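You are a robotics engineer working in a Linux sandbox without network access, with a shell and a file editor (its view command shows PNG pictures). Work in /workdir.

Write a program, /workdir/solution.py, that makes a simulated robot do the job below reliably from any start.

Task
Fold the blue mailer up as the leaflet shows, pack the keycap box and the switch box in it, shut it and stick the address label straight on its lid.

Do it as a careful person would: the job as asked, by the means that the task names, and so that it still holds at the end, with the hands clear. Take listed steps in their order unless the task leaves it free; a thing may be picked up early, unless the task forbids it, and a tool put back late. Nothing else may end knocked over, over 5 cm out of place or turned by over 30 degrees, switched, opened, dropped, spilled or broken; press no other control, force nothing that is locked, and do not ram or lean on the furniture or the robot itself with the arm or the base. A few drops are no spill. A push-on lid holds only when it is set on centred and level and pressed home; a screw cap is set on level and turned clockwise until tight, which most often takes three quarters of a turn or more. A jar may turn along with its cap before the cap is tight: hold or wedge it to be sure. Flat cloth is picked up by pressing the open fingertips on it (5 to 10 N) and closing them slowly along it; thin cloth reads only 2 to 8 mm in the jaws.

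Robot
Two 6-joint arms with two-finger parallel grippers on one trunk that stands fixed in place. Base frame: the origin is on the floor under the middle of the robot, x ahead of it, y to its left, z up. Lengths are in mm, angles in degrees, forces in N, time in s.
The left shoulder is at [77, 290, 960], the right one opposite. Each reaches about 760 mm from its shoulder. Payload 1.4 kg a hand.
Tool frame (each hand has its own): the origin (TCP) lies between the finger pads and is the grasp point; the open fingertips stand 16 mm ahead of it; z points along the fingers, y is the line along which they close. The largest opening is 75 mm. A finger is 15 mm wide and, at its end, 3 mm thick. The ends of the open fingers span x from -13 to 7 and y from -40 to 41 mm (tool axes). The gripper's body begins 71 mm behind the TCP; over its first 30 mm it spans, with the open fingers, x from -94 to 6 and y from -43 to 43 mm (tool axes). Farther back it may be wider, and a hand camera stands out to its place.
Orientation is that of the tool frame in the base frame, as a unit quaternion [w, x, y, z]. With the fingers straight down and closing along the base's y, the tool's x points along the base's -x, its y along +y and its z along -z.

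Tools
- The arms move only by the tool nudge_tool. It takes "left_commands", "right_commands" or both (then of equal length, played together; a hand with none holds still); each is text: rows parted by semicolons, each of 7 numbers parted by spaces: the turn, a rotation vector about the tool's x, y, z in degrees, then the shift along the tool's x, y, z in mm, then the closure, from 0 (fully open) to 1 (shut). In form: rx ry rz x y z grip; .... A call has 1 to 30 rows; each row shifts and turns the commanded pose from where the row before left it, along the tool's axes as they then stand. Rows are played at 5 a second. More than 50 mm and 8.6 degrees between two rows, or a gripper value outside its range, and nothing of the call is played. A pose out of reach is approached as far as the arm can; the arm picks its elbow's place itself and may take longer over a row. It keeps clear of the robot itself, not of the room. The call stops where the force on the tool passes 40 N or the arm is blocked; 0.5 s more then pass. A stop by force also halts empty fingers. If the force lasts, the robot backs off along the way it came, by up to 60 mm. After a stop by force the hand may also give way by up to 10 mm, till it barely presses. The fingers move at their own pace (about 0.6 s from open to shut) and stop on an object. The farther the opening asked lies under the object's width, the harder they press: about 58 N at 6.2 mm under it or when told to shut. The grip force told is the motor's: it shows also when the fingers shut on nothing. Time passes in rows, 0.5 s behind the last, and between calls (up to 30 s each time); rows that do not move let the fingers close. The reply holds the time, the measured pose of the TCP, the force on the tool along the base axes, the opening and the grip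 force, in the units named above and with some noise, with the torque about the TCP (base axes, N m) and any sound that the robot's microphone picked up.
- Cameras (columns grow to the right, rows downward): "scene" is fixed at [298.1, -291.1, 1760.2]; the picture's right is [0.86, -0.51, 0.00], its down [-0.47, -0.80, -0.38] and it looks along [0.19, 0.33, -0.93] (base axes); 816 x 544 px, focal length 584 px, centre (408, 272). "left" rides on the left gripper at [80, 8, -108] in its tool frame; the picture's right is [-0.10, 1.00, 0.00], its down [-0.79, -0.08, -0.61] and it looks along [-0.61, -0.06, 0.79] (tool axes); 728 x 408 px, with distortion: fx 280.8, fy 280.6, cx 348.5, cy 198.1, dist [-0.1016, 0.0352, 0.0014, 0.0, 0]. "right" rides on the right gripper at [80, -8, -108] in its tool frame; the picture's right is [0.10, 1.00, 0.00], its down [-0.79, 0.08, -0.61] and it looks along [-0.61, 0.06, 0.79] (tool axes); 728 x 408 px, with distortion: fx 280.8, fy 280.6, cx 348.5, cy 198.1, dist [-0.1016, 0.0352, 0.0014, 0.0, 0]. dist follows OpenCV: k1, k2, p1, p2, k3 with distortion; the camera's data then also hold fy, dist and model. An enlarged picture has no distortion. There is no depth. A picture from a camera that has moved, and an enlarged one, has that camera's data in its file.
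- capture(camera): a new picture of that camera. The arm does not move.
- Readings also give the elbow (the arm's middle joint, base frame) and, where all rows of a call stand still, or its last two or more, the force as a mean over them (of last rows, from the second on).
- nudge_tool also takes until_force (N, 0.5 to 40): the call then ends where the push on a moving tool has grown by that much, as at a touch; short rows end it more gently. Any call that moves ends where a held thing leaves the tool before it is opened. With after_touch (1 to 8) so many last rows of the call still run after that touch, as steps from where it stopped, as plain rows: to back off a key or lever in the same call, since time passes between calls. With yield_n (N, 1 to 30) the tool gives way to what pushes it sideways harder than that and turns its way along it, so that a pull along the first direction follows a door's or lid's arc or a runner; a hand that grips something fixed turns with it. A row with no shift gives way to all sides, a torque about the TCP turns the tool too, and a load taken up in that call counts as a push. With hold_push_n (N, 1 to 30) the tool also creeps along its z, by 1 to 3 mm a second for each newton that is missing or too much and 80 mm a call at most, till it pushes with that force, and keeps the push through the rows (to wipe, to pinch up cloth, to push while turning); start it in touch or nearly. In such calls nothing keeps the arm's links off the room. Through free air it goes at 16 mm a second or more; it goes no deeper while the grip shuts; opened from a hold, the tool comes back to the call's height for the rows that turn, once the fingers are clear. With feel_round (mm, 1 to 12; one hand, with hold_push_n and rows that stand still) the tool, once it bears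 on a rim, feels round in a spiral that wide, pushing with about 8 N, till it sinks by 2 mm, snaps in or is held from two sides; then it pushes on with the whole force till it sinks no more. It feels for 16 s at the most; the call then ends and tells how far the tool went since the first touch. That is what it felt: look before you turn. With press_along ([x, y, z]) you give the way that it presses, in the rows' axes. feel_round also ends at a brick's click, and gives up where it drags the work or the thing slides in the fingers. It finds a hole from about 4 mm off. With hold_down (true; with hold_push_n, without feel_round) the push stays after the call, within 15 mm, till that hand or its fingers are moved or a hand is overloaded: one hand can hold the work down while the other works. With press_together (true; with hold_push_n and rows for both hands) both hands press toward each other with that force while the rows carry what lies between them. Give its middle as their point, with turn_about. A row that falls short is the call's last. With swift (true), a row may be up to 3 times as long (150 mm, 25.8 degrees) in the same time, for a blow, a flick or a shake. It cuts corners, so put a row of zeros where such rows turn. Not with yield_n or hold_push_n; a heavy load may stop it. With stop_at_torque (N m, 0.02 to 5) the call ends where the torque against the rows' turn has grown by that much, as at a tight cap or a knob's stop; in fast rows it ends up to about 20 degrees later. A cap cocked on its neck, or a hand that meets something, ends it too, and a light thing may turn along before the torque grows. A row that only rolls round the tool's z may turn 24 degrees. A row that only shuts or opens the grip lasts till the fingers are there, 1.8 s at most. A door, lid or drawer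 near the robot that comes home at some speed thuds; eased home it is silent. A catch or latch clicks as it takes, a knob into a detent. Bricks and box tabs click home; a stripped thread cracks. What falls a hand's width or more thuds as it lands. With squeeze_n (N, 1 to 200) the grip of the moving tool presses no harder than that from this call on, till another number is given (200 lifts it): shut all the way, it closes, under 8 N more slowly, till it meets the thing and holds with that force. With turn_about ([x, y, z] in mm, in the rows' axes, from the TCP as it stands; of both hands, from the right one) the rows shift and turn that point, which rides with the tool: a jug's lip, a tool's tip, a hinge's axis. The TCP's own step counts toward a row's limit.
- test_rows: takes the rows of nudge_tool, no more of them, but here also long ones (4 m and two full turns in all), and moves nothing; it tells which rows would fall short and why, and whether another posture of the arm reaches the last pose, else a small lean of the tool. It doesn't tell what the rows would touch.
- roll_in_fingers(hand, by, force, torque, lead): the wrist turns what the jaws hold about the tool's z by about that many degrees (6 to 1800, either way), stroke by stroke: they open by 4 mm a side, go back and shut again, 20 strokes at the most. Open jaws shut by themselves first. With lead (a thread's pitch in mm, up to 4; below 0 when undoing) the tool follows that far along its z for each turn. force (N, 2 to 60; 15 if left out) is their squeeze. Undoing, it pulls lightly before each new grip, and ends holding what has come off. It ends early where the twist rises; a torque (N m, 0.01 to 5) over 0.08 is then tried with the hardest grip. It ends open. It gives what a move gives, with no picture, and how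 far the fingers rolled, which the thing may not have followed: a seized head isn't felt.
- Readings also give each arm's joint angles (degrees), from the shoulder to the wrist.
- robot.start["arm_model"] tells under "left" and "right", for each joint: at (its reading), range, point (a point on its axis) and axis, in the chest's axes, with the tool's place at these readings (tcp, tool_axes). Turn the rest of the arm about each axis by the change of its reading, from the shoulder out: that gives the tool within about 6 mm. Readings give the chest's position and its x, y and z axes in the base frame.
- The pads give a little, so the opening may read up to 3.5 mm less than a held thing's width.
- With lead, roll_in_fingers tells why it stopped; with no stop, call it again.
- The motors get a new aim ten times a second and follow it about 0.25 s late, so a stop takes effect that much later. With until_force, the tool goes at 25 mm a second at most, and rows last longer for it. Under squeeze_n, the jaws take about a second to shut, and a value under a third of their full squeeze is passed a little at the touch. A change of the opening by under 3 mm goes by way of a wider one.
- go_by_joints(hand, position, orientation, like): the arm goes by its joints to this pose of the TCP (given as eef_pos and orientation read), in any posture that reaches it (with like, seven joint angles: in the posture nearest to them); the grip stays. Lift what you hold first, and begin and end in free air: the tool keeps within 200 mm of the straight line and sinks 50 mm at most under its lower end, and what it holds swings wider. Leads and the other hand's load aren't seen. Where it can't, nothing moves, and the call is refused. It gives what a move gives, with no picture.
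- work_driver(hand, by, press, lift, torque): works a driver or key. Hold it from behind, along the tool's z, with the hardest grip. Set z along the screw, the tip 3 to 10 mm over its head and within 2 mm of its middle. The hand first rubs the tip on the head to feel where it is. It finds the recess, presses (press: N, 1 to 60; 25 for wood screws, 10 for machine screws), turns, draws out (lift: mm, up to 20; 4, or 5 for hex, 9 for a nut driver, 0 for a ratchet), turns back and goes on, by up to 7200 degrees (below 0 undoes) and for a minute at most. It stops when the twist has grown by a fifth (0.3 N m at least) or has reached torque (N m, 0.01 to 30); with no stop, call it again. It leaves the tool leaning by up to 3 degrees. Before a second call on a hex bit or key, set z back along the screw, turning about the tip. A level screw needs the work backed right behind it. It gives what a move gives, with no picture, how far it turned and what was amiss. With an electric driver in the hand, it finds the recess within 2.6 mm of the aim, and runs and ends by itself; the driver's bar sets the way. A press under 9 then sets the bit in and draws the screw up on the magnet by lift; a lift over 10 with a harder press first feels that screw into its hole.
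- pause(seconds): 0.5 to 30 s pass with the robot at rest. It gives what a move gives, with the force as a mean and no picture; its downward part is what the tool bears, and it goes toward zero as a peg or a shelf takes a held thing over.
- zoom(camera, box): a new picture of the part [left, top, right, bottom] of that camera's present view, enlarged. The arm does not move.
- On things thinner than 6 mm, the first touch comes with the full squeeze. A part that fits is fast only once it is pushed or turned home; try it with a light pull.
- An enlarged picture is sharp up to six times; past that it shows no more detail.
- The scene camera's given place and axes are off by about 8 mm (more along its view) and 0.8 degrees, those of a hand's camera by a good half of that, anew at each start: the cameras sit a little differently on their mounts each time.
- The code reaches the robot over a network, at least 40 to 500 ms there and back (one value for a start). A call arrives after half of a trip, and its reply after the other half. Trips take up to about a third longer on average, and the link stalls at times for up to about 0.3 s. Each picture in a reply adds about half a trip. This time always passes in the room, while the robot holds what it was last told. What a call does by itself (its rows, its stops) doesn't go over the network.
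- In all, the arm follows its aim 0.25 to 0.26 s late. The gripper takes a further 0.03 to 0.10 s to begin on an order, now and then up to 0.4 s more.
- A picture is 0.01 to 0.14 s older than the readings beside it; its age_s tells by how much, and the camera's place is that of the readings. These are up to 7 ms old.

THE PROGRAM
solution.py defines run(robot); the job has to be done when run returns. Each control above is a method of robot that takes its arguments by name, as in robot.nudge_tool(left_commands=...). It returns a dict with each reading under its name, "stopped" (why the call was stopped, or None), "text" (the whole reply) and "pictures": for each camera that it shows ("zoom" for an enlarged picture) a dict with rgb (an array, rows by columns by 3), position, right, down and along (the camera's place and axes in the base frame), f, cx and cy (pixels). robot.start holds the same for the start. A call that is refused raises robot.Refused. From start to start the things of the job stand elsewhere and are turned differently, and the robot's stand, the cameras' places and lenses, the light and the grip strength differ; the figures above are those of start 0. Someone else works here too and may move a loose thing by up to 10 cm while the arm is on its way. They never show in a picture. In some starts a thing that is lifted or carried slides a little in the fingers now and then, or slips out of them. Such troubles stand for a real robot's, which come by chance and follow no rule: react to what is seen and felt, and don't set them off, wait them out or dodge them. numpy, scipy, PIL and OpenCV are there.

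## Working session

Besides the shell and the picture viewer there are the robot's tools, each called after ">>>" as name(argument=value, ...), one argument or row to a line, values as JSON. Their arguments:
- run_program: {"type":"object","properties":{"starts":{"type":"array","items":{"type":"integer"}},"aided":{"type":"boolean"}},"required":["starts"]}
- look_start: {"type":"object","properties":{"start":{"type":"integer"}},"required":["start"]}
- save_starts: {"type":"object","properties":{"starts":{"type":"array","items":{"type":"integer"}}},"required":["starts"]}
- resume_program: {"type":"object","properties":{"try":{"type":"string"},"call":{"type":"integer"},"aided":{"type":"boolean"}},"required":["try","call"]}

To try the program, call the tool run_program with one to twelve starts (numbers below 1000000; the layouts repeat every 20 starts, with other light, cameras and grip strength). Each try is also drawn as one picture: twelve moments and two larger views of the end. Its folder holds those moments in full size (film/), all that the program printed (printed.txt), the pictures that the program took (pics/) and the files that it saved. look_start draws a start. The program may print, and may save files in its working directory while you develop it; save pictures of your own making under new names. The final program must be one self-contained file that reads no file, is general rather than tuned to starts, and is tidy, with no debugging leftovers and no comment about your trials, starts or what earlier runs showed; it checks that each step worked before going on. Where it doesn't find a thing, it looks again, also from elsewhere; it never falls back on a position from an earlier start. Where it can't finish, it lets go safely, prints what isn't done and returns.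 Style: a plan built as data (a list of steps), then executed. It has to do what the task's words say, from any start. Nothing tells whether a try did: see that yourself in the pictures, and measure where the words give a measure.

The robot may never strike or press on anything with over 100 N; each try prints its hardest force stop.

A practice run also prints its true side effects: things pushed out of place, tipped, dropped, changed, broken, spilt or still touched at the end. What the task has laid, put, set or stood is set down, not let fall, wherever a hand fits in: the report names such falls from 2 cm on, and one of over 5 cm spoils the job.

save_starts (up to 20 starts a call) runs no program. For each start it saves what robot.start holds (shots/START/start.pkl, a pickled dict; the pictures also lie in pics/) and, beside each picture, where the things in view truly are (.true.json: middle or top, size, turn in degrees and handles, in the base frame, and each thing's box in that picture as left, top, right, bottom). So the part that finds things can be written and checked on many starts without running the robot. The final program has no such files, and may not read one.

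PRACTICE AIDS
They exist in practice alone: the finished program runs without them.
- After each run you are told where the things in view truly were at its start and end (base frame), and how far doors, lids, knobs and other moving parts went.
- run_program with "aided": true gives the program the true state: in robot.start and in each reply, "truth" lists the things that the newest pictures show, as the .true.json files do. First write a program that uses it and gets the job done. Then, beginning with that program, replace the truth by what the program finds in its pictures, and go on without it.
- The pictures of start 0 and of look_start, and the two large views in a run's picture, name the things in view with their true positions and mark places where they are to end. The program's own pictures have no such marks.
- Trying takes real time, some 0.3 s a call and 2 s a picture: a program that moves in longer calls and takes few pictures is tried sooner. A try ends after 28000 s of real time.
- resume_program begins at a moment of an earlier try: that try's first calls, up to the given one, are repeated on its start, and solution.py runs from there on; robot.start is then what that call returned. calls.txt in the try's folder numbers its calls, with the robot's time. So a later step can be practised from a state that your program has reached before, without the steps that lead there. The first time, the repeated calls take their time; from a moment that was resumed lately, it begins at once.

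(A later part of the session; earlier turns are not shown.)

>>> run_program(
  starts=[0,3,4,6,10,16,17,18],
  aided=true,
)

```text
start 0: the program ran to its end; ended at 912 s after 482 calls; force stops 1, the hardest at 40 N; side effects: post box flap is still touched; picture: runs/105_start0/film.png
truly, at the start (base frame, mm): blue mailer middle [442.0, 79.0, 741.0], turned -122.0 degrees; keycap box middle [621.0, 276.0, 748.0], turned -135.0 degrees; blue mailer inside top [445.0, 77.0, 743.0], turned -122.0 degrees; switch box middle [464.0, -206.0, 748.0], turned -98.0 degrees; address label middle [580.0, -156.0, 815.0], turned -110.0 degrees; blue mailer front wall middle [375.0, 122.0, 741.0], turned to 0.0 degrees (shut 90.0, open 0.0); blue mailer right front ear middle [323.0, 38.0, 741.0], turned to -0.0 degrees (shut 90.0, open 0.0); blue mailer left front ear middle [429.0, 204.0, 741.0], turned to -0.0 degrees (shut 90.0, open 0.0); blue mailer right outer wall middle [383.0, -13.0, 741.0], turned to -0.0 degrees (shut 90.0, open 0.0); blue mailer left outer wall middle [500.0, 171.0, 741.0], turned to -0.0 degrees (shut 90.0, open 0.0); blue mailer right wall top middle [366.0, -39.0, 741.0], turned to -0.0 degrees (shut 90.0, open 0.0); blue mailer left wall top middle [517.0, 198.0, 741.0], turned to -0.0 degrees (shut 90.0, open 0.0); blue mailer right inner wall middle [349.0, -66.0, 741.0], turned to -0.0 degrees (shut 90.0, open 0.0); blue mailer back wall middle [508.0, 37.0, 741.0], turned to -0.0 degrees (shut 90.0, open 0.0); blue mailer left inner wall middle [534.0, 224.0, 741.0], turned to -0.0 degrees (shut 90.0, open 0.0); blue mailer right back ear middle [454.0, -46.0, 741.0], turned to 0.0 degrees (shut 90.0,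 open 0.0)
truly, at the end (base frame, mm): blue mailer middle [414.0, 136.0, 742.0], turned -93.0 degrees; keycap box middle [626.0, 228.0, 748.0], turned -137.0 degrees; blue mailer inside top [418.0, 135.0, 744.0], turned -93.0 degrees; switch box middle [464.0, -206.0, 748.0], turned -98.0 degrees; address label middle [580.0, -156.0, 815.0], turned -110.0 degrees; blue mailer left wall top middle [419.0, 213.0, 800.0], turned to 81.5 degrees (shut 90.0, open 0.0); blue mailer lid middle [462.0, 133.0, 847.0], turned to 5.7 degrees (shut 90.0, open 0.0); blue mailer left inner wall middle [418.0, 209.0, 773.0], turned to 97.7 degrees (shut 90.0, open 0.0); blue mailer left lid wing middle [466.0, 223.0, 847.0], turned to 0.4 degrees (shut 90.0, open 0.0); blue mailer left front ear middle [386.0, 214.0, 773.0], turned to 89.7 degrees (shut 90.0, open 0.0); blue mailer left outer wall middle [419.0, 216.0, 771.0], turned to 89.5 degrees (shut 90.0, open 0.0); blue mailer front wall middle [360.0, 138.0, 771.0], turned to 82.0 degrees (shut 90.0, open 0.0); blue mailer left back ear middle [447.0, 211.0, 769.0], turned to 89.4 degrees (shut 90.0, open 0.0); blue mailer tuck flap middle [454.0, 134.0, 920.0], turned to 5.2 degrees (shut 90.0, open 0.0); blue mailer back wall middle [465.0, 133.0, 770.0], turned to 89.8 degrees (shut 90.0, open 0.0); blue mailer right wall top middle [412.0, 58.0, 800.0], turned to 80.2 degrees (shut 90.0, open 0.0)
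truly, parts that move: blue mailer front wall turns from 90 (shut) to 0 (open) degrees: 0 at the start, 0 to 147 on the way, 82 at the end; blue mailer right front ear turns from 90 (shut) to 0 (open) degrees: -0 at the start, -28 to 165.2 on the way, 89.6 at the end; blue mailer left front ear turns from 90 (shut) to 0 (open) degrees: -0 at the start, -28 to 163.1 on the way, 89.7 at the end; blue mailer right outer wall turns from 90 (shut) to 0 (open) degrees: -0 at the start, -0.3 to 93 on the way, 89.6 at the end; blue mailer left outer wall turns from 90 (shut) to 0 (open) degrees: -0 at the start, -0 to 90.4 on the way, 89.5 at the end; blue mailer right wall top turns from 90 (shut) to 0 (open) degrees: -0 at the start, -0 to 88.1 on the way, 80.2 at the end; blue mailer left wall top turns from 90 (shut) to 0 (open) degrees: -0 at the start, -0.1 to 82.2 on the way, 81.5 at the end; blue mailer right inner wall turns from 90 (shut) to 0 (open) degrees: -0 at the start, -0.1 to 111.5 on the way, 98.9 at the end

start 3: the program ran to its end; ended at 476 s after 250 calls; force stops 0; side effects: none; picture: runs/105_start3/film.png
truly, at the start (base frame, mm): blue mailer middle [391.0, 103.0, 742.0], turned -64.0 degrees; keycap box middle [572.0, 274.0, 751.0], turned 71.0 degrees; blue mailer inside top [394.0, 105.0, 743.0], turned -64.0 degrees; switch box middle [284.0, -122.0, 748.0], turned 158.0 degrees; address label middle [489.0, -210.0, 815.0], turned -68.0 degrees; blue mailer left outer wall middle [343.0, 201.0, 742.0], turned to 0.0 degrees (shut 90.0, open 0.0); blue mailer left wall top middle [329.0, 229.0, 742.0], turned to -0.0 degrees (shut 90.0, open 0.0); blue mailer left inner wall middle [315.0, 257.0, 742.0],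 turned to -0.0 degrees (shut 90.0, open 0.0); blue mailer left back ear middle [417.0, 226.0, 742.0], turned to 0.0 degrees (shut 90.0, open 0.0); blue mailer left front ear middle [278.0, 157.0, 741.0], turned to 0.0 degrees (shut 90.0, open 0.0); blue mailer right front ear middle [365.0, -20.0, 742.0], turned to -0.0 degrees (shut 90.0, open 0.0); blue mailer back wall middle [462.0, 138.0, 742.0], turned to 0.0 degrees (shut 90.0, open 0.0); blue mailer front wall middle [320.0, 68.0, 741.0], turned to 0.0 degrees (shut 90.0, open 0.0); blue mailer left lid wing middle [492.0, 252.0, 741.0], turned to 0.0 degrees (shut 90.0, open 0.0); blue mailer right inner wall middle [467.0, -52.0, 742.0], turned to -0.0 degrees (shut 90.0, open 0.0); blue mailer right wall top middle [453.0, -24.0, 742.0], turned to -0.0 degrees (shut 90.0, open 0.0)
truly, at the end (base frame, mm): blue mailer middle [433.0, -20.0, 741.0], turned -117.0 degrees; keycap box middle [678.0, 339.0, 748.0], turned 51.0 degrees; blue mailer inside top [437.0, -22.0, 743.0], turned -117.0 degrees; switch box middle [284.0, -122.0, 748.0], turned 158.0 degrees; address label middle [489.0, -210.0, 815.0], turned -68.0 degrees; red plug middle [343.0, 414.0, 748.0], turned 90.0 degrees; yellow plug middle [295.0, 438.0, 748.0], turned 90.0 degrees; blue plug middle [393.0, 420.0, 748.0], turned 59.0 degrees; green plug middle [247.0, 438.0, 748.0], turned 90.0 degrees; chip heat sink middle [495.0, -445.0, 748.0], turned -90.0 degrees; blue mailer right lid wing middle [430.0, -119.0, 847.0], turned to 0.1 degrees (shut 90.0, open 0.0); processor middle [495.0, -515.0, 757.0], turned -90.0 degrees; processor rest middle [495.0, -515.0, 747.0], turned -90.0 degrees; blue mailer right inner wall middle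 [355.0, -173.0, 743.0], turned to 0.7 degrees (shut 90.0, open 0.0); blue mailer right wall top middle [369.0, -146.0, 742.0], turned to 1.1 degrees (shut 90.0, open 0.0); label feeder middle [529.0, -194.0, 777.0], turned -68.0 degrees
truly, parts that move: blue mailer left outer wall turns from 90 (shut) to 0 (open) degrees: 0 at the start, 0 to 90 on the way, 89.5 at the end; blue mailer left wall top turns from 90 (shut) to 0 (open) degrees: -0 at the start, -0 to 97.4 on the way, 85.7 at the end; blue mailer left inner wall turns from 90 (shut) to 0 (open) degrees: -0 at the start, -0 to 109.5 on the way, 93.6 at the end; blue mailer left back ear turns from 90 (shut) to 0 (open) degrees: 0 at the start, -1.3 to 160.4 on the way, 89.4 at the end; blue mailer left front ear turns from 90 (shut) to 0 (open) degrees: 0 at the start, -28.2 to 161.7 on the way, 89.4 at the end; blue mailer right front ear turns from 90 (shut) to 0 (open) degrees: -0 at the start, -28.2 to 156.6 on the way, 90.2 at the end; blue mailer back wall turns from 90 (shut) to 0 (open) degrees: 0 at the start, 0 to 136.2 on the way, 89.6 at the end; blue mailer front wall turns from 90 (shut) to 0 (open) degrees: 0 at the start, 0 to 147 on the way, 82.6 at the end

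start 4: the program ran to its end; ended at 963 s after 429 calls; force stops 1, the hardest at 40 N; side effects: post box right front ear is still touched; post box lid is still touched; post box left dust is still touched; post box right back ear is still touched; post box front is still touched; picture: runs/105_start4/film.png
truly, at the start (base frame, mm): blue mailer middle [325.0, -43.0, 741.0], turned -59.0 degrees; keycap box middle [476.0, 233.0, 748.0], turned -90.0 degrees; blue mailer inside top [329.0, -41.0, 743.0], turned -59.0 degrees; switch box middle [267.0, -240.0, 748.0], turned -54.0 degrees; address label middle [514.0, -192.0, 815.0], turned -79.0 degrees; blue mailer left outer wall middle [269.0, 50.0, 741.0], turned to -0.0 degrees (shut 90.0, open 0.0); blue mailer left wall top middle [253.0, 78.0, 741.0], turned to -0.0 degrees (shut 90.0, open 0.0); blue mailer right front ear middle [310.0, -168.0, 741.0], turned to -0.0 degrees (shut 90.0, open 0.0); blue mailer left inner wall middle [237.0, 104.0, 741.0], turned to -0.0 degrees (shut 90.0, open 0.0); blue mailer left front ear middle [208.0, 2.0, 741.0], turned to -0.0 degrees (shut 90.0, open 0.0); blue mailer left back ear middle [341.0, 82.0, 741.0], turned to 0.0 degrees (shut 90.0, open 0.0); blue mailer right wall top middle [398.0, -164.0, 741.0], turned to -0.0 degrees (shut 90.0, open 0.0); blue mailer right inner wall middle [414.0, -190.0, 741.0], turned to -0.0 degrees (shut 90.0, open 0.0); blue mailer right outer wall middle [381.0, -136.0, 741.0], turned to -0.0 degrees (shut 90.0, open 0.0); blue mailer front wall middle [258.0, -83.0, 741.0], turned to 0.0 degrees (shut 90.0, open 0.0); blue mailer back wall middle [393.0, -2.0, 741.0], turned to -0.0 degrees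 (shut 90.0, open 0.0)
truly, at the end (base frame, mm): blue mailer middle [383.0, 3.0, 742.0], turned -94.0 degrees; keycap box middle [495.0, 227.0, 748.0], turned -74.0 degrees; switch box middle [264.0, -243.0, 748.0], turned -52.0 degrees; address label middle [514.0, -192.0, 815.0], turned -79.0 degrees; blue mailer right front ear middle [348.0, -69.0, 769.0], turned to 95.9 degrees (shut 90.0, open 0.0); blue mailer left lid wing middle [427.0, 90.0, 847.0], turned to -0.3 degrees (shut 90.0, open 0.0); blue mailer right back ear middle [406.0, -73.0, 768.0], turned to 97.3 degrees (shut 90.0, open 0.0); blue mailer right inner wall middle [376.0, -102.0, 748.0], turned to 46.2 degrees (shut 90.0, open 0.0); blue mailer right outer wall middle [376.0, -105.0, 742.0], turned to 0.8 degrees (shut 90.0, open 0.0); blue mailer right wall top middle [374.0, -131.0, 745.0], turned to 131.4 degrees (shut 90.0, open 0.0); blue mailer lid middle [421.0, 0.0, 847.0], turned to 10.8 degrees (shut 90.0, open 0.0); blue mailer left wall top middle [388.0, 80.0, 800.0], turned to 80.2 degrees (shut 90.0, open 0.0); blue mailer front wall middle [331.0, 6.0, 770.0], turned to 87.5 degrees (shut 90.0, open 0.0); blue mailer left back ear middle [415.0, 78.0, 769.0], turned to 89.5 degrees (shut 90.0, open 0.0); blue mailer tuck flap middle [404.0, 1.0, 918.0], turned to 4.9 degrees (shut 90.0, open 0.0); blue mailer left inner wall middle [387.0, 76.0, 773.0], turned to 99.0 degrees (shut 90.0, open 0.0)
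truly, parts that move: blue mailer left outer wall turns from 90 (shut) to 0 (open) degrees: -0 at the start, -0 to 90.3 on the way, 89.6 at the end; blue mailer left wall top turns from 90 (shut) to 0 (open) degrees: -0 at the start, -0.1 to 96.1 on the way, 80.2 at the end; blue mailer right front ear turns from 90 (shut) to 0 (open) degrees: -0 at the start, -25.5 to 166 on the way, 95.9 at the end; blue mailer left inner wall turns from 90 (shut) to 0 (open) degrees: -0 at the start, -0.1 to 110.5 on the way, 99 at the end; blue mailer left front ear turns from 90 (shut) to 0 (open) degrees: -0 at the start, -25.5 to 161.1 on the way, 89.5 at the end; blue mailer left back ear turns from 90 (shut) to 0 (open) degrees: 0 at the start, -0.9 to 168.8 on the way, 89.5 at the end; blue mailer right wall top turns from 90 (shut) to 0 (open) degrees: -0 at the start, -0.1 to 157.3 on the way, 131.4 at the end; blue mailer right inner wall turns from 90 (shut) to 0 (open) degrees: -0 at the start, -0.5 to 48.9 on the way, 46.2 at the end

start 6: the program ran to its end; ended at 656 s after 356 calls; force stops 0; side effects: post box right front ear is still touched; post box lid is still touched; post box left dust is still touched; post box right back ear is still touched; post box right inner is still touched; picture: runs/105_start6/film.png
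truly, at the start (base frame, mm): blue mailer middle [301.0, 111.0, 741.0], turned -69.0 degrees; keycap box middle [584.0, 268.0, 748.0], turned 54.0 degrees; blue mailer inside top [305.0, 112.0, 743.0], turned -69.0 degrees; switch box middle [441.0, -108.0, 748.0], turned -34.0 degrees; address label middle [535.0, -73.0, 815.0], turned -88.0 degrees; blue mailer left back ear middle [337.0, 231.0, 741.0], turned to 0.0 degrees (shut 90.0, open 0.0); blue mailer left outer wall middle [261.0, 212.0, 741.0], turned to -0.0 degrees (shut 90.0, open 0.0); blue mailer back wall middle [375.0, 140.0, 741.0], turned to -0.0 degrees (shut 90.0, open 0.0); blue mailer left wall top middle [250.0, 242.0, 741.0], turned to -0.0 degrees (shut 90.0, open 0.0); blue mailer left lid wing middle [414.0, 251.0, 741.0], turned to 0.0 degrees (shut 90.0, open 0.0); blue mailer left inner wall middle [238.0, 271.0, 741.0], turned to -0.0 degrees (shut 90.0, open 0.0); blue mailer lid middle [447.0, 168.0, 741.0], turned to -0.0 degrees (shut 90.0, open 0.0); blue mailer left front ear middle [193.0, 175.0, 741.0], turned to -0.0 degrees (shut 90.0, open 0.0); blue mailer front wall middle [228.0, 82.0, 741.0], turned to 0.0 degrees (shut 90.0, open 0.0); blue mailer right back ear middle [409.0, 47.0, 741.0], turned to 0.0 degrees (shut 90.0, open 0.0); blue mailer tuck flap middle [515.0, 194.0, 741.0], turned to -0.0 degrees (shut 90.0, open 0.0)
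truly, at the end (base frame, mm): blue mailer middle [386.0, 81.0, 742.0], turned -85.0 degrees; keycap box middle [584.0, 268.0, 748.0], turned 54.0 degrees; switch box middle [441.0, -108.0, 748.0], turned -34.0 degrees; address label middle [535.0, -73.0, 815.0], turned -88.0 degrees; blue mailer left lid wing middle [419.0, 173.0, 847.0], turned to -1.5 degrees (shut 90.0, open 0.0); blue mailer right front ear middle [361.0, 3.0, 771.0], turned to 94.5 degrees (shut 90.0, open 0.0); blue mailer right back ear middle [420.0, 8.0, 768.0], turned to 94.7 degrees (shut 90.0, open 0.0); blue mailer right inner wall middle [395.0, -24.0, 746.0], turned to 50.7 degrees (shut 90.0, open 0.0); blue mailer right outer wall middle [395.0, -28.0, 741.0], turned to 0.1 degrees (shut 90.0, open 0.0); blue mailer right wall top middle [397.0, -54.0, 744.0], turned to 130.3 degrees (shut 90.0, open 0.0); blue mailer lid middle [426.0, 84.0, 847.0], turned to 9.0 degrees (shut 90.0, open 0.0); blue mailer left wall top middle [379.0, 158.0, 799.0], turned to 85.4 degrees (shut 90.0, open 0.0); blue mailer front wall middle [333.0, 76.0, 770.0], turned to 84.5 degrees (shut 90.0, open 0.0); blue mailer back wall middle [435.0, 85.0, 770.0], turned to 91.4 degrees (shut 90.0, open 0.0); blue mailer tuck flap middle [411.0, 83.0, 919.0], turned to 5.5 degrees (shut 90.0, open 0.0); blue mailer left inner wall middle [380.0, 154.0, 772.0], turned to 93.9 degrees (shut 90.0, open 0.0)
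truly, parts that move: blue mailer left back ear turns from 90 (shut) to 0 (open) degrees: 0 at the start, -1.2 to 155.7 on the way, 89.4 at the end; blue mailer left outer wall turns from 90 (shut) to 0 (open) degrees: -0 at the start, -0 to 90 on the way, 89.5 at the end; blue mailer back wall turns from 90 (shut) to 0 (open) degrees: -0 at the start, -0.1 to 138.2 on the way, 91.4 at the end; blue mailer left wall top turns from 90 (shut) to 0 (open) degrees: -0 at the start, -0 to 87.1 on the way, 85.4 at the end; blue mailer left lid wing turns from 90 (shut) to 0 (open) degrees: 0 at the start, -6 to 1.9 on the way, -1.5 at the end; blue mailer left inner wall turns from 90 (shut) to 0 (open) degrees: -0 at the start, -0 to 110.8 on the way, 93.9 at the end; blue mailer lid turns from 90 (shut) to 0 (open) degrees: -0 at the start, -0.1 to 17.7 on the way, 9 at the end; blue mailer left front ear turns from 90 (shut) to 0 (open) degrees: -0 at the start, -27.3 to 162.1 on the way, 89.4 at the end

start 10: the program ran to its end; ended at 555 s after 254 calls; force stops 0; side effects: post box right front ear is still touched; post box right back ear is still touched; post box right inner is still touched; picture: runs/105_start10/film.png
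truly, at the start (base frame, mm): blue mailer middle [302.0, 50.0, 741.0], turned -88.0 degrees; keycap box middle [575.0, 260.0, 748.0], turned -105.0 degrees; blue mailer inside top [306.0, 50.0, 743.0], turned -88.0 degrees; switch box middle [386.0, -183.0, 748.0], turned -41.0 degrees; address label middle [466.0, -133.0, 815.0], turned -86.0 degrees; blue mailer left back ear middle [377.0, 151.0, 741.0], turned to 0.0 degrees (shut 90.0, open 0.0); blue mailer left wall top middle [298.0, 191.0, 741.0], turned to -0.0 degrees (shut 90.0, open 0.0); blue mailer left outer wall middle [299.0, 159.0, 741.0], turned to -0.0 degrees (shut 90.0, open 0.0); blue mailer left inner wall middle [297.0, 222.0, 741.0], turned to -0.0 degrees (shut 90.0, open 0.0); blue mailer right inner wall middle [307.0, -121.0, 741.0], turned to -0.0 degrees (shut 90.0, open 0.0); blue mailer right wall top middle [306.0, -90.0, 741.0], turned to -0.0 degrees (shut 90.0, open 0.0); label feeder middle [509.0, -130.0, 777.0], turned -86.0 degrees; blue mailer left lid wing middle [456.0, 145.0, 741.0], turned to 0.0 degrees (shut 90.0, open 0.0); blue mailer right outer wall middle [305.0, -59.0, 741.0], turned to -0.0 degrees (shut 90.0, open 0.0); blue mailer right back ear middle [383.0, -46.0, 741.0], turned to 0.0 degrees (shut 90.0, open 0.0); blue mailer left front ear middle [222.0, 147.0, 741.0], turned to -0.0 degrees (shut 90.0, open 0.0)
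truly, at the end (base frame, mm): blue mailer middle [306.0, -316.0, 1013.0], turned -108.0 degrees; keycap box middle [575.0, 260.0, 748.0], turned -105.0 degrees; blue mailer inside top [310.0, -318.0, 1012.0], turned -108.0 degrees; switch box middle [386.0, -183.0, 748.0], turned -41.0 degrees; address label middle [466.0, -133.0, 815.0], turned -86.0 degrees; blue mailer right back ear middle [323.0, -394.0, 1018.0], turned to 113.1 degrees (shut 90.0, open 0.0); blue mailer right front ear middle [278.0, -384.0, 1055.0], turned to 95.5 degrees (shut 90.0, open 0.0); blue mailer right inner wall middle [283.0, -423.0, 1033.0], turned to 7.2 degrees (shut 90.0, open 0.0); blue mailer right outer wall middle [271.0, -420.0, 1017.0], turned to -0.4 degrees (shut 90.0, open 0.0); blue mailer right wall top middle [265.0, -444.0, 1020.0], turned to 139.5 degrees (shut 90.0, open 0.0); blue mailer back wall middle [360.0, -335.0, 1004.0], turned to 90.4 degrees (shut 90.0, open 0.0); blue mailer right lid wing middle [376.0, -432.0, 1070.0], turned to -1.3 degrees (shut 90.0, open 0.0); blue mailer front wall middle [286.0, -308.0, 1067.0], turned to 90.6 degrees (shut 90.0, open 0.0); blue mailer lid middle [404.0, -347.0, 1067.0], turned to 3.2 degrees (shut 90.0, open 0.0); blue mailer left inner wall middle [347.0, -252.0, 1034.0], turned to 95.8 degrees (shut 90.0, open 0.0); blue mailer left wall top middle [365.0, -253.0, 1055.0], turned to 83.4 degrees (shut 90.0, open 0.0)
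truly, parts that move: blue mailer left back ear turns from 90 (shut) to 0 (open) degrees: 0 at the start, -1.1 to 159.5 on the way, 89.4 at the end; blue mailer left wall top turns from 90 (shut) to 0 (open) degrees: -0 at the start, -0 to 90.4 on the way, 83.4 at the end; blue mailer left outer wall turns from 90 (shut) to 0 (open) degrees: -0 at the start, -0 to 90 on the way, 89.5 at the end; blue mailer left inner wall turns from 90 (shut) to 0 (open) degrees: -0 at the start, -0 to 109.9 on the way, 95.8 at the end; blue mailer right inner wall turns from 90 (shut) to 0 (open) degrees: -0 at the start, -0 to 15 on the way, 7.2 at the end; blue mailer right wall top turns from 90 (shut) to 0 (open) degrees: -0 at the start, -0 to 157.3 on the way, 139.5 at the end; blue mailer left lid wing turns from 90 (shut) to 0 (open) degrees: 0 at the start, -3.7 to 2.4 on the way, -0.2 at the end; blue mailer right outer wall turns from 90 (shut) to 0 (open) degrees: -0 at the start, -1.6 to 65.2 on the way, -0.4 at the end

start 16: the program ran to its end; ended at 199 s after 108 calls; force stops 0; side effects: none; picture: runs/105_start16/film.png
truly, at the start (base frame, mm): blue mailer middle [410.0, 19.0, 741.0], turned -62.0 degrees; keycap box middle [628.0, 242.0, 748.0], turned -110.0 degrees; blue mailer inside top [413.0, 20.0, 743.0], turned -62.0 degrees; switch box middle [400.0, -291.0, 748.0], turned 157.0 degrees; address label middle [600.0, -189.0, 815.0], turned -68.0 degrees; blue mailer left wall top middle [344.0, 143.0, 741.0], turned to -0.0 degrees (shut 90.0, open 0.0); blue mailer left outer wall middle [359.0, 115.0, 741.0], turned to -0.0 degrees (shut 90.0, open 0.0); blue mailer left inner wall middle [330.0, 171.0, 741.0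], turned to -0.0 degrees (shut 90.0, open 0.0); blue mailer left front ear middle [295.0, 70.0, 741.0], turned to -0.0 degrees (shut 90.0, open 0.0); blue mailer left back ear middle [433.0, 142.0, 741.0], turned to 0.0 degrees (shut 90.0, open 0.0); blue mailer front wall middle [340.0, -18.0, 741.0], turned to 0.0 degrees (shut 90.0, open 0.0); blue mailer right front ear middle [387.0, -105.0, 741.0], turned to -0.0 degrees (shut 90.0, open 0.0); blue mailer back wall middle [480.0, 55.0, 741.0], turned to -0.0 degrees (shut 90.0, open 0.0); blue mailer left lid wing middle [507.0, 171.0, 741.0], turned to 0.0 degrees (shut 90.0, open 0.0); blue mailer right outer wall middle [460.0, -78.0, 741.0], turned to -0.0 degrees (shut 90.0, open 0.0); blue mailer right wall top middle [475.0, -106.0, 741.0], turned to -0.0 degrees (shut 90.0, open 0.0)
truly, at the end (base frame, mm): blue mailer middle [418.0, -14.0, 742.0], turned -58.0 degrees; keycap box middle [628.0, 242.0, 748.0], turned -110.0 degrees; blue mailer inside top [421.0, -12.0, 743.0], turned -58.0 degrees; switch box middle [400.0, -291.0, 748.0], turned 157.0 degrees; address label middle [600.0, -189.0, 815.0], turned -68.0 degrees; blue mailer left outer wall middle [361.0, 78.0, 742.0], turned to 0.0 degrees (shut 90.0, open 0.0); blue mailer left back ear middle [432.0, 110.0, 742.0], turned to 0.2 degrees (shut 90.0, open 0.0); blue mailer left wall top middle [344.0, 105.0, 742.0], turned to 0.0 degrees (shut 90.0, open 0.0); blue mailer left front ear middle [311.0, 36.0, 765.0], turned to 0.2 degrees (shut 90.0, open 0.0); blue mailer back wall middle [485.0, 27.0, 742.0], turned to 0.0 degrees (shut 90.0, open 0.0); blue mailer front wall middle [363.0, -49.0, 766.0], turned to 58.8 degrees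 (shut 90.0, open 0.0); blue mailer left inner wall middle [328.0, 132.0, 742.0], turned to 0.0 degrees (shut 90.0, open 0.0); blue mailer left lid wing middle [504.0, 144.0, 742.0], turned to 0.1 degrees (shut 90.0, open 0.0); blue mailer lid middle [551.0, 68.0, 742.0], turned to -0.0 degrees (shut 90.0, open 0.0); blue mailer right front ear middle [415.0, -132.0, 765.0], turned to 0.2 degrees (shut 90.0, open 0.0); blue mailer right back ear middle [536.0, -58.0, 742.0], turned to 0.2 degrees (shut 90.0, open 0.0)
truly, parts that move: blue mailer left wall top turns from 90 (shut) to 0 (open) degrees: -0 at the start, -0 to -0 on the way, 0 at the end; blue mailer left outer wall turns from 90 (shut) to 0 (open) degrees: -0 at the start, -0 to 0.3 on the way, 0 at the end; blue mailer left inner wall turns from 90 (shut) to 0 (open) degrees: -0 at the start, -0 to -0 on the way, 0 at the end; blue mailer left front ear turns from 90 (shut) to 0 (open) degrees: -0 at the start, -0 to 0.2 on the way, 0.2 at the end; blue mailer left back ear turns from 90 (shut) to 0 (open) degrees: 0 at the start, 0 to 0.2 on the way, 0.2 at the end; blue mailer front wall turns from 90 (shut) to 0 (open) degrees: 0 at the start, 0 to 113.5 on the way, 58.8 at the end; blue mailer right front ear turns from 90 (shut) to 0 (open) degrees: -0 at the start, -0 to 0.2 on the way, 0.2 at the end; blue mailer back wall turns from 90 (shut) to 0 (open) degrees: -0 at the start, -0.1 to 0.7 on the way, 0 at the end

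start 17: the program ran to its end; ended at 586 s after 255 calls; force stops 0; side effects: blue lead b was pushed out of place; red lead b was pushed out of place; post box is still touched; post box lid is still touched; post box right dust is still touched; post box front is still touched; picture: runs/105_start17/film.png
truly, at the start (base frame, mm): blue mailer middle [391.0, -27.0, 741.0], turned -98.0 degrees; keycap box middle [557.0, 157.0, 748.0], turned 163.0 degrees; blue mailer inside top [395.0, -27.0, 743.0], turned -98.0 degrees; switch box middle [278.0, -253.0, 748.0], turned 6.0 degrees; address label middle [465.0, -260.0, 815.0], turned -75.0 degrees; blue mailer left front ear middle [328.0, 82.0, 741.0], turned to -0.0 degrees (shut 90.0, open 0.0); blue mailer right inner wall middle [368.0, -197.0, 741.0], turned to -0.0 degrees (shut 90.0, open 0.0); blue mailer front wall middle [313.0, -16.0, 741.0], turned to 0.0 degrees (shut 90.0, open 0.0); blue mailer right wall top middle [373.0, -166.0, 741.0], turned to -0.0 degrees (shut 90.0, open 0.0); blue mailer right outer wall middle [377.0, -135.0, 741.0], turned to -0.0 degrees (shut 90.0, open 0.0); blue mailer right front ear middle [301.0, -114.0, 741.0], turned to -0.0 degrees (shut 90.0, open 0.0); blue mailer left outer wall middle [406.0, 81.0, 741.0], turned to -0.0 degrees (shut 90.0, open 0.0); blue mailer left wall top middle [410.0, 113.0, 741.0], turned to -0.0 degrees (shut 90.0, open 0.0); label feeder middle [506.0, -248.0, 777.0], turned -75.0 degrees; blue mailer left inner wall middle [414.0, 144.0, 741.0], turned to -0.0 degrees (shut 90.0, open 0.0); blue mailer right back ear middle [455.0, -135.0, 741.0], turned to 0.0 degrees (shut 90.0, open 0.0)
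truly, at the end (base frame, mm): blue mailer middle [363.0, 196.0, 742.0], turned -95.0 degrees; keycap box middle [557.0, 157.0, 748.0], turned 163.0 degrees; blue mailer inside top [367.0, 196.0, 744.0], turned -95.0 degrees; switch box middle [278.0, -253.0, 748.0], turned 6.0 degrees; address label middle [465.0, -260.0, 815.0], turned -75.0 degrees; blue mailer left outer wall middle [370.0, 276.0, 770.0], turned to 89.6 degrees (shut 90.0, open 0.0); blue mailer left inner wall middle [370.0, 269.0, 772.0], turned to 99.5 degrees (shut 90.0, open 0.0); blue mailer right lid wing middle [396.0, 104.0, 849.0], turned to -0.3 degrees (shut 90.0, open 0.0); blue mailer left front ear middle [338.0, 276.0, 771.0], turned to 89.9 degrees (shut 90.0, open 0.0); blue mailer left back ear middle [398.0, 271.0, 768.0], turned to 89.5 degrees (shut 90.0, open 0.0); blue mailer left wall top middle [370.0, 273.0, 799.0], turned to 79.7 degrees (shut 90.0, open 0.0); blue mailer lid middle [404.0, 194.0, 848.0], turned to 9.0 degrees (shut 90.0, open 0.0); blue mailer front wall middle [309.0, 201.0, 770.0], turned to 81.7 degrees (shut 90.0, open 0.0); blue mailer right back ear middle [384.0, 116.0, 770.0], turned to 86.7 degrees (shut 90.0, open 0.0); blue mailer tuck flap middle [386.0, 196.0, 919.0], turned to 11.1 degrees (shut 90.0, open 0.0); blue mailer back wall middle [413.0, 192.0, 771.0], turned to 91.4 degrees (shut 90.0, open 0.0)
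truly, parts that move: blue mailer left front ear turns from 90 (shut) to 0 (open) degrees: -0 at the start, -17.5 to 163.6 on the way, 89.9 at the end; blue mailer right inner wall turns from 90 (shut) to 0 (open) degrees: -0 at the start, -0.1 to -0 on the way, -0 at the end; blue mailer front wall turns from 90 (shut) to 0 (open) degrees: 0 at the start, 0 to 142.7 on the way, 81.7 at the end; blue mailer right wall top turns from 90 (shut) to 0 (open) degrees: -0 at the start, -0.1 to 0.1 on the way, 0 at the end; blue mailer right outer wall turns from 90 (shut) to 0 (open) degrees: -0 at the start, -0 to 9.4 on the way, 9.4 at the end; blue mailer right front ear turns from 90 (shut) to 0 (open) degrees: -0 at the start, -17.5 to 163.6 on the way, 95.4 at the end; blue mailer left outer wall turns from 90 (shut) to 0 (open) degrees: -0 at the start, -2.7 to 90.2 on the way, 89.6 at the end; blue mailer left wall top turns from 90 (shut) to 0 (open) degrees: -0 at the start, -0.7 to 89.8 on the way, 79.7 at the end

start 18: the program ran to its end; ended at 438 s after 196 calls; force stops 0; side effects: post box lid is still touched; post box flap is still touched; post box right dust is still touched; post box left inner is still touched; picture: runs/105_start18/film.png
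truly, at the start (base frame, mm): blue mailer middle [321.0, 25.0, 741.0], turned -71.0 degrees; keycap box middle [460.0, 270.0, 748.0], turned -4.0 degrees; blue mailer inside top [324.0, 26.0, 743.0], turned -71.0 degrees; switch box middle [276.0, -189.0, 748.0], turned -133.0 degrees; address label middle [519.0, -200.0, 815.0], turned -73.0 degrees; blue mailer left outer wall middle [284.0, 128.0, 741.0], turned to -0.0 degrees (shut 90.0, open 0.0); blue mailer left wall top middle [274.0, 158.0, 741.0], turned to -0.0 degrees (shut 90.0, open 0.0); blue mailer left back ear middle [361.0, 144.0, 741.0], turned to 0.0 degrees (shut 90.0, open 0.0); blue mailer right front ear middle [280.0, -94.0, 741.0], turned to -0.0 degrees (shut 90.0, open 0.0); blue mailer right wall top middle [367.0, -108.0, 741.0], turned to -0.0 degrees (shut 90.0, open 0.0); blue mailer right inner wall middle [378.0, -137.0, 741.0], turned to -0.0 degrees (shut 90.0, open 0.0); blue mailer left inner wall middle [263.0, 187.0, 741.0], turned to -0.0 degrees (shut 90.0, open 0.0); blue mailer right outer wall middle [357.0, -78.0, 741.0], turned to -0.0 degrees (shut 90.0, open 0.0); blue mailer left front ear middle [215.0, 93.0, 741.0], turned to -0.0 degrees (shut 90.0, open 0.0); blue mailer back wall middle [395.0, 51.0, 741.0], turned to -0.0 degrees (shut 90.0, open 0.0); blue mailer left lid wing middle [439.0, 162.0, 741.0], turned to 0.0 degrees (shut 90.0, open 0.0)
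truly, at the end (base frame, mm): blue mailer middle [366.0, 2.0, 744.0], turned -91.0 degrees; keycap box middle [460.0, 270.0, 748.0], turned -4.0 degrees; blue mailer inside top [370.0, 2.0, 746.0], turned -91.0 degrees; switch box middle [272.0, -192.0, 748.0], turned -139.0 degrees; address label middle [519.0, -200.0, 815.0], turned -73.0 degrees; blue mailer right lid wing middle [406.0, -88.0, 852.0], turned to 0.1 degrees (shut 90.0, open 0.0); blue mailer left front ear middle [334.0, 77.0, 771.0], turned to 97.0 degrees (shut 90.0, open 0.0); blue mailer left outer wall middle [366.0, 82.0, 772.0], turned to 90.9 degrees (shut 90.0, open 0.0); blue mailer left wall top middle [364.0, 80.0, 804.0], turned to 32.7 degrees (shut 90.0, open 0.0); blue mailer lid middle [408.0, 2.0, 851.0], turned to 11.7 degrees (shut 90.0, open 0.0); blue mailer left back ear middle [396.0, 73.0, 773.0], turned to 105.0 degrees (shut 90.0, open 0.0); blue mailer right back ear middle [394.0, -75.0, 774.0], turned to 89.6 degrees (shut 90.0, open 0.0); blue mailer left inner wall middle [363.0, 61.0, 828.0], turned to 4.8 degrees (shut 90.0, open 0.0); blue mailer tuck flap middle [389.0, 2.0, 922.0], turned to 9.7 degrees (shut 90.0, open 0.0); blue mailer back wall middle [417.0, 1.0, 775.0], turned to 86.8 degrees (shut 90.0, open 0.0); blue mailer right front ear middle [332.0, -72.0, 772.0], turned to 95.4 degrees (shut 90.0, open 0.0)
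truly, parts that move: blue mailer left outer wall turns from 90 (shut) to 0 (open) degrees: -0 at the start, -0 to 92 on the way, 90.9 at the end; blue mailer left wall top turns from 90 (shut) to 0 (open) degrees: -0 at the start, -0 to 37.8 on the way, 32.7 at the end; blue mailer left back ear turns from 90 (shut) to 0 (open) degrees: 0 at the start, -0.9 to 155.8 on the way, 105 at the end; blue mailer right front ear turns from 90 (shut) to 0 (open) degrees: -0 at the start, -22.1 to 164.3 on the way, 95.4 at the end; blue mailer right wall top turns from 90 (shut) to 0 (open) degrees: -0 at the start, -0 to 0.6 on the way, 0.5 at the end; blue mailer right inner wall turns from 90 (shut) to 0 (open) degrees: -0 at the start, -0 to -0 on the way, -0 at the end; blue mailer left inner wall turns from 90 (shut) to 0 (open) degrees: -0 at the start, -0 to 6.5 on the way, 4.8 at the end; blue mailer right outer wall turns from 90 (shut) to 0 (open) degrees: -0 at the start, -0.1 to 5.1 on the way, 5.1 at the end
```

```bash
cd /workdir && W=200 ./sum
```

```text
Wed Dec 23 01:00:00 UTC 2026
105_start0: ## 13 pack the keycap box call 448 t 859.5 cpu 68
      TROUBLE 6 Trouble("the flap doesn't stay up") ['bend_flap:raise Trouble("the flap doesn\'t stay up"']
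      ! 417 ['stopped in row 5 (right hand): the force on the tool passed its limit at 40 N (the readings are from after the stop); the commanded pose is now the measured one']
      TROUBLE 12 Trouble('the right arm was stopped (stopped in row 5 (right hand): the force on the tool passed its limit at 40 N (the readings are from after the stop); the commanded pose is now the measu
      TROUBLE 13 Trouble("the keycap box isn't between the jaws") ['pack:self.pick_box(name, side, standing(site_', 'pick_box:raise Trouble(f"the {name} isn\'t between']
      TROUBLE 13 Trouble('the keycap box slipped out') ['pack:self.put_box(name, side, way)', 'put_box:raise Trouble(f"the {name} slipped out")']
105_start10: ## 12 fold the right side call 205 t 453.4 cpu 56
      TROUBLE 12 Trouble("the side's tab didn't click home") ['fold_side:raise Trouble("the side\'s tab didn\'t cli']
      TROUBLE 12 Trouble("the mailer can't be made out") ['recover:raise Trouble("the mailer can\'t be made ']
105_start16: ## 5 raise the front wall call 60 t 110.1 cpu 11
      TROUBLE 5 Trouble('the front wall leans out') ['raise_front:self.confirm(side, ["front"], 75, 96, "t', 'confirm:raise Trouble(complaint)']
      TROUBLE 5 Trouble('the front wall leans out') ['raise_front:self.confirm(side, ["front"], 75, 96, "t', 'confirm:raise Trouble(complaint)']
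105_start17: ## 11 fold the left side call 226 t 513.8 cpu 48
      TROUBLE 11 Trouble('the left arm was stopped (out of reach)') ['fold_side:if not self.press_home(side):', 'press_home:self.stroke(side, [side_grip(side, heigh', 'stroke:self.move(side, [aim.placed(sel
      ! 254 ["left hand out of reach, approached as far as the arm can: row 1 (row 1: the arm would meet the robot's body; short by 3.0 mm and 0.0 degrees)"]
      TROUBLE 11 Trouble('the left arm was stopped (out of reach)') ['recover:if "clutter" in self.things and not self', 'locate:self.let_go()', 'let_go:self.withdraw(side)']
105_start18: ## 11 fold the left side call 161 t 350.7 cpu 33
      ! 194 ["left hand out of reach, approached as far as the arm can: row 1 (row 1: the arm would meet the robot's body; short by 65.0 mm and 12.0 degrees)"]
      TROUBLE 11 Trouble('the left arm was stopped (out of reach)') ['fold_side:if not self.press_home(side):', 'press_home:self.pinch(side, [side_grip(side, 11)] *', 'pinch2:w=pinch(b,side,*a)']
      ! 195 ["left hand out of reach, approached as far as the arm can: row 1 (row 1: the arm would meet the robot's body; short by 6.0 mm and 0.0 degrees)"]
      TROUBLE 11 Trouble('the left arm was stopped (out of reach)') ['recover:if "clutter" in self.things and not self', 'locate:self.let_go()', 'let_go:self.withdraw(side)']
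105_start3: ## 11 fold the left side call 211 t 388.4 cpu 43
      ! 241 ['heard: click', 'stopped in row 7 (left hand): the arm was blocked; the commanded pose is now the measured one']
      TROUBLE 11 Trouble('the left arm was stopped (stopped in row 7 (left hand): the arm was blocked; the commanded pose is now the measured one)') ['fold_side:if not self.press_home(side):', 'press_home:s
      TROUBLE 11 Trouble("the mailer can't be made out") ['recover:raise Trouble("the mailer can\'t be made ']
105_start4: ## 12 fold the right side call 356 t 818.6 cpu 90
      ! 108 ['stopped in row 5 (left hand): the force on the tool passed its limit at 40 N (the readings are from after the stop); the commanded pose is now the measured one']
      TROUBLE 4 Trouble('the left arm was stopped (stopped in row 5 (left hand): the force on the tool passed its limit at 40 N (the readings are from after the stop); the commanded pose is now the measured
      TROUBLE 12 Trouble("the side's tab didn't click home") ['fold_side:raise Trouble("the side\'s tab didn\'t cli']
      TROUBLE 12 Trouble("the side's tab didn't click home") ['fold_side:raise Trouble("the side\'s tab didn\'t cli']
105_start6: ## 12 fold the right side call 276 t 522.1 cpu 70
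      TROUBLE 12 Trouble("the side's tab didn't click home") ['fold_side:raise Trouble("the side\'s tab didn\'t cli']
      TROUBLE 12 Trouble("the side's tab didn't click home") ['fold_side:raise Trouble("the side\'s tab didn\'t cli']
```

```bash
cd /workdir; ls; wc src/*; cat mk; cat sum; cat show; cat dry
```

```text
__pycache__
dry
last
mk
pics
runs
shots
show
solution.py
src
src_v1
src_v2
start0
sum
tmp
     1     10     89 src/ORDER
   133    795   5835 src/belief.py
   305   1794  15776 src/bench.py
   134    800   6129 src/find.py
   581   3110  29578 src/job.py
   120    675   4408 src/kin.py
    87    527   4021 src/model.py
   206   1206  10276 src/motion.py
   150   1064   7802 src/room.py
   235   1625  10836 src/strokes.py
   202   1290   9666 src/vision.py
  2154  12896 104416 total
#!/bin/bash
cd /workdir; (for f in $(cat src/ORDER); do cat src/$f; done; cat tmp/dev.py "$@") > solution.py; python3 -m py_compile solution.py; date
#!/bin/bash
cd /workdir; n=${B:-$(ls runs | tail -1 | cut -c1-3)}; date
for d in runs/${n}_*; do echo "${d#runs/}: $(grep '^##' $d/log.txt | tail -1)"; grep -E 'TROUBLE|^   !' $d/log.txt | grep -v "heard: click'\]\|left the tool" | cut -c1-${W:-230} | sed 's/^ */      /'; done
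#!/bin/bash
# show logs of the newest batch (or batch $B), from step $1 on, for starts $2...
cd /workdir; n=${B:-$(ls runs | tail -1 | cut -c1-3)}; from=$1; shift; date
for d in $(if [ $# = 0 ]; then ls -d runs/${n}_*; else for s in "$@"; do echo runs/${n}_start$s; done; fi); do echo "=== $d"; sed -n "/^## $from /,/^## ${TO:-99} /p" $d/log.txt | grep -Ev "${SKIP:-XXXX}" | cut -c1-${W:-200}; done
#!/bin/bash
cd /workdir; for s in "$@"; do echo $s; done | OMP_NUM_THREADS=1 OPENBLAS_NUM_THREADS=1 xargs -P 2 -I{} sh -c 'python3 tmp/dry.py {} > tmp/dry_{}.txt 2>&1'; for s in "$@"; do cat tmp/dry_$s.txt; done | cut -c1-${W:-220}
```

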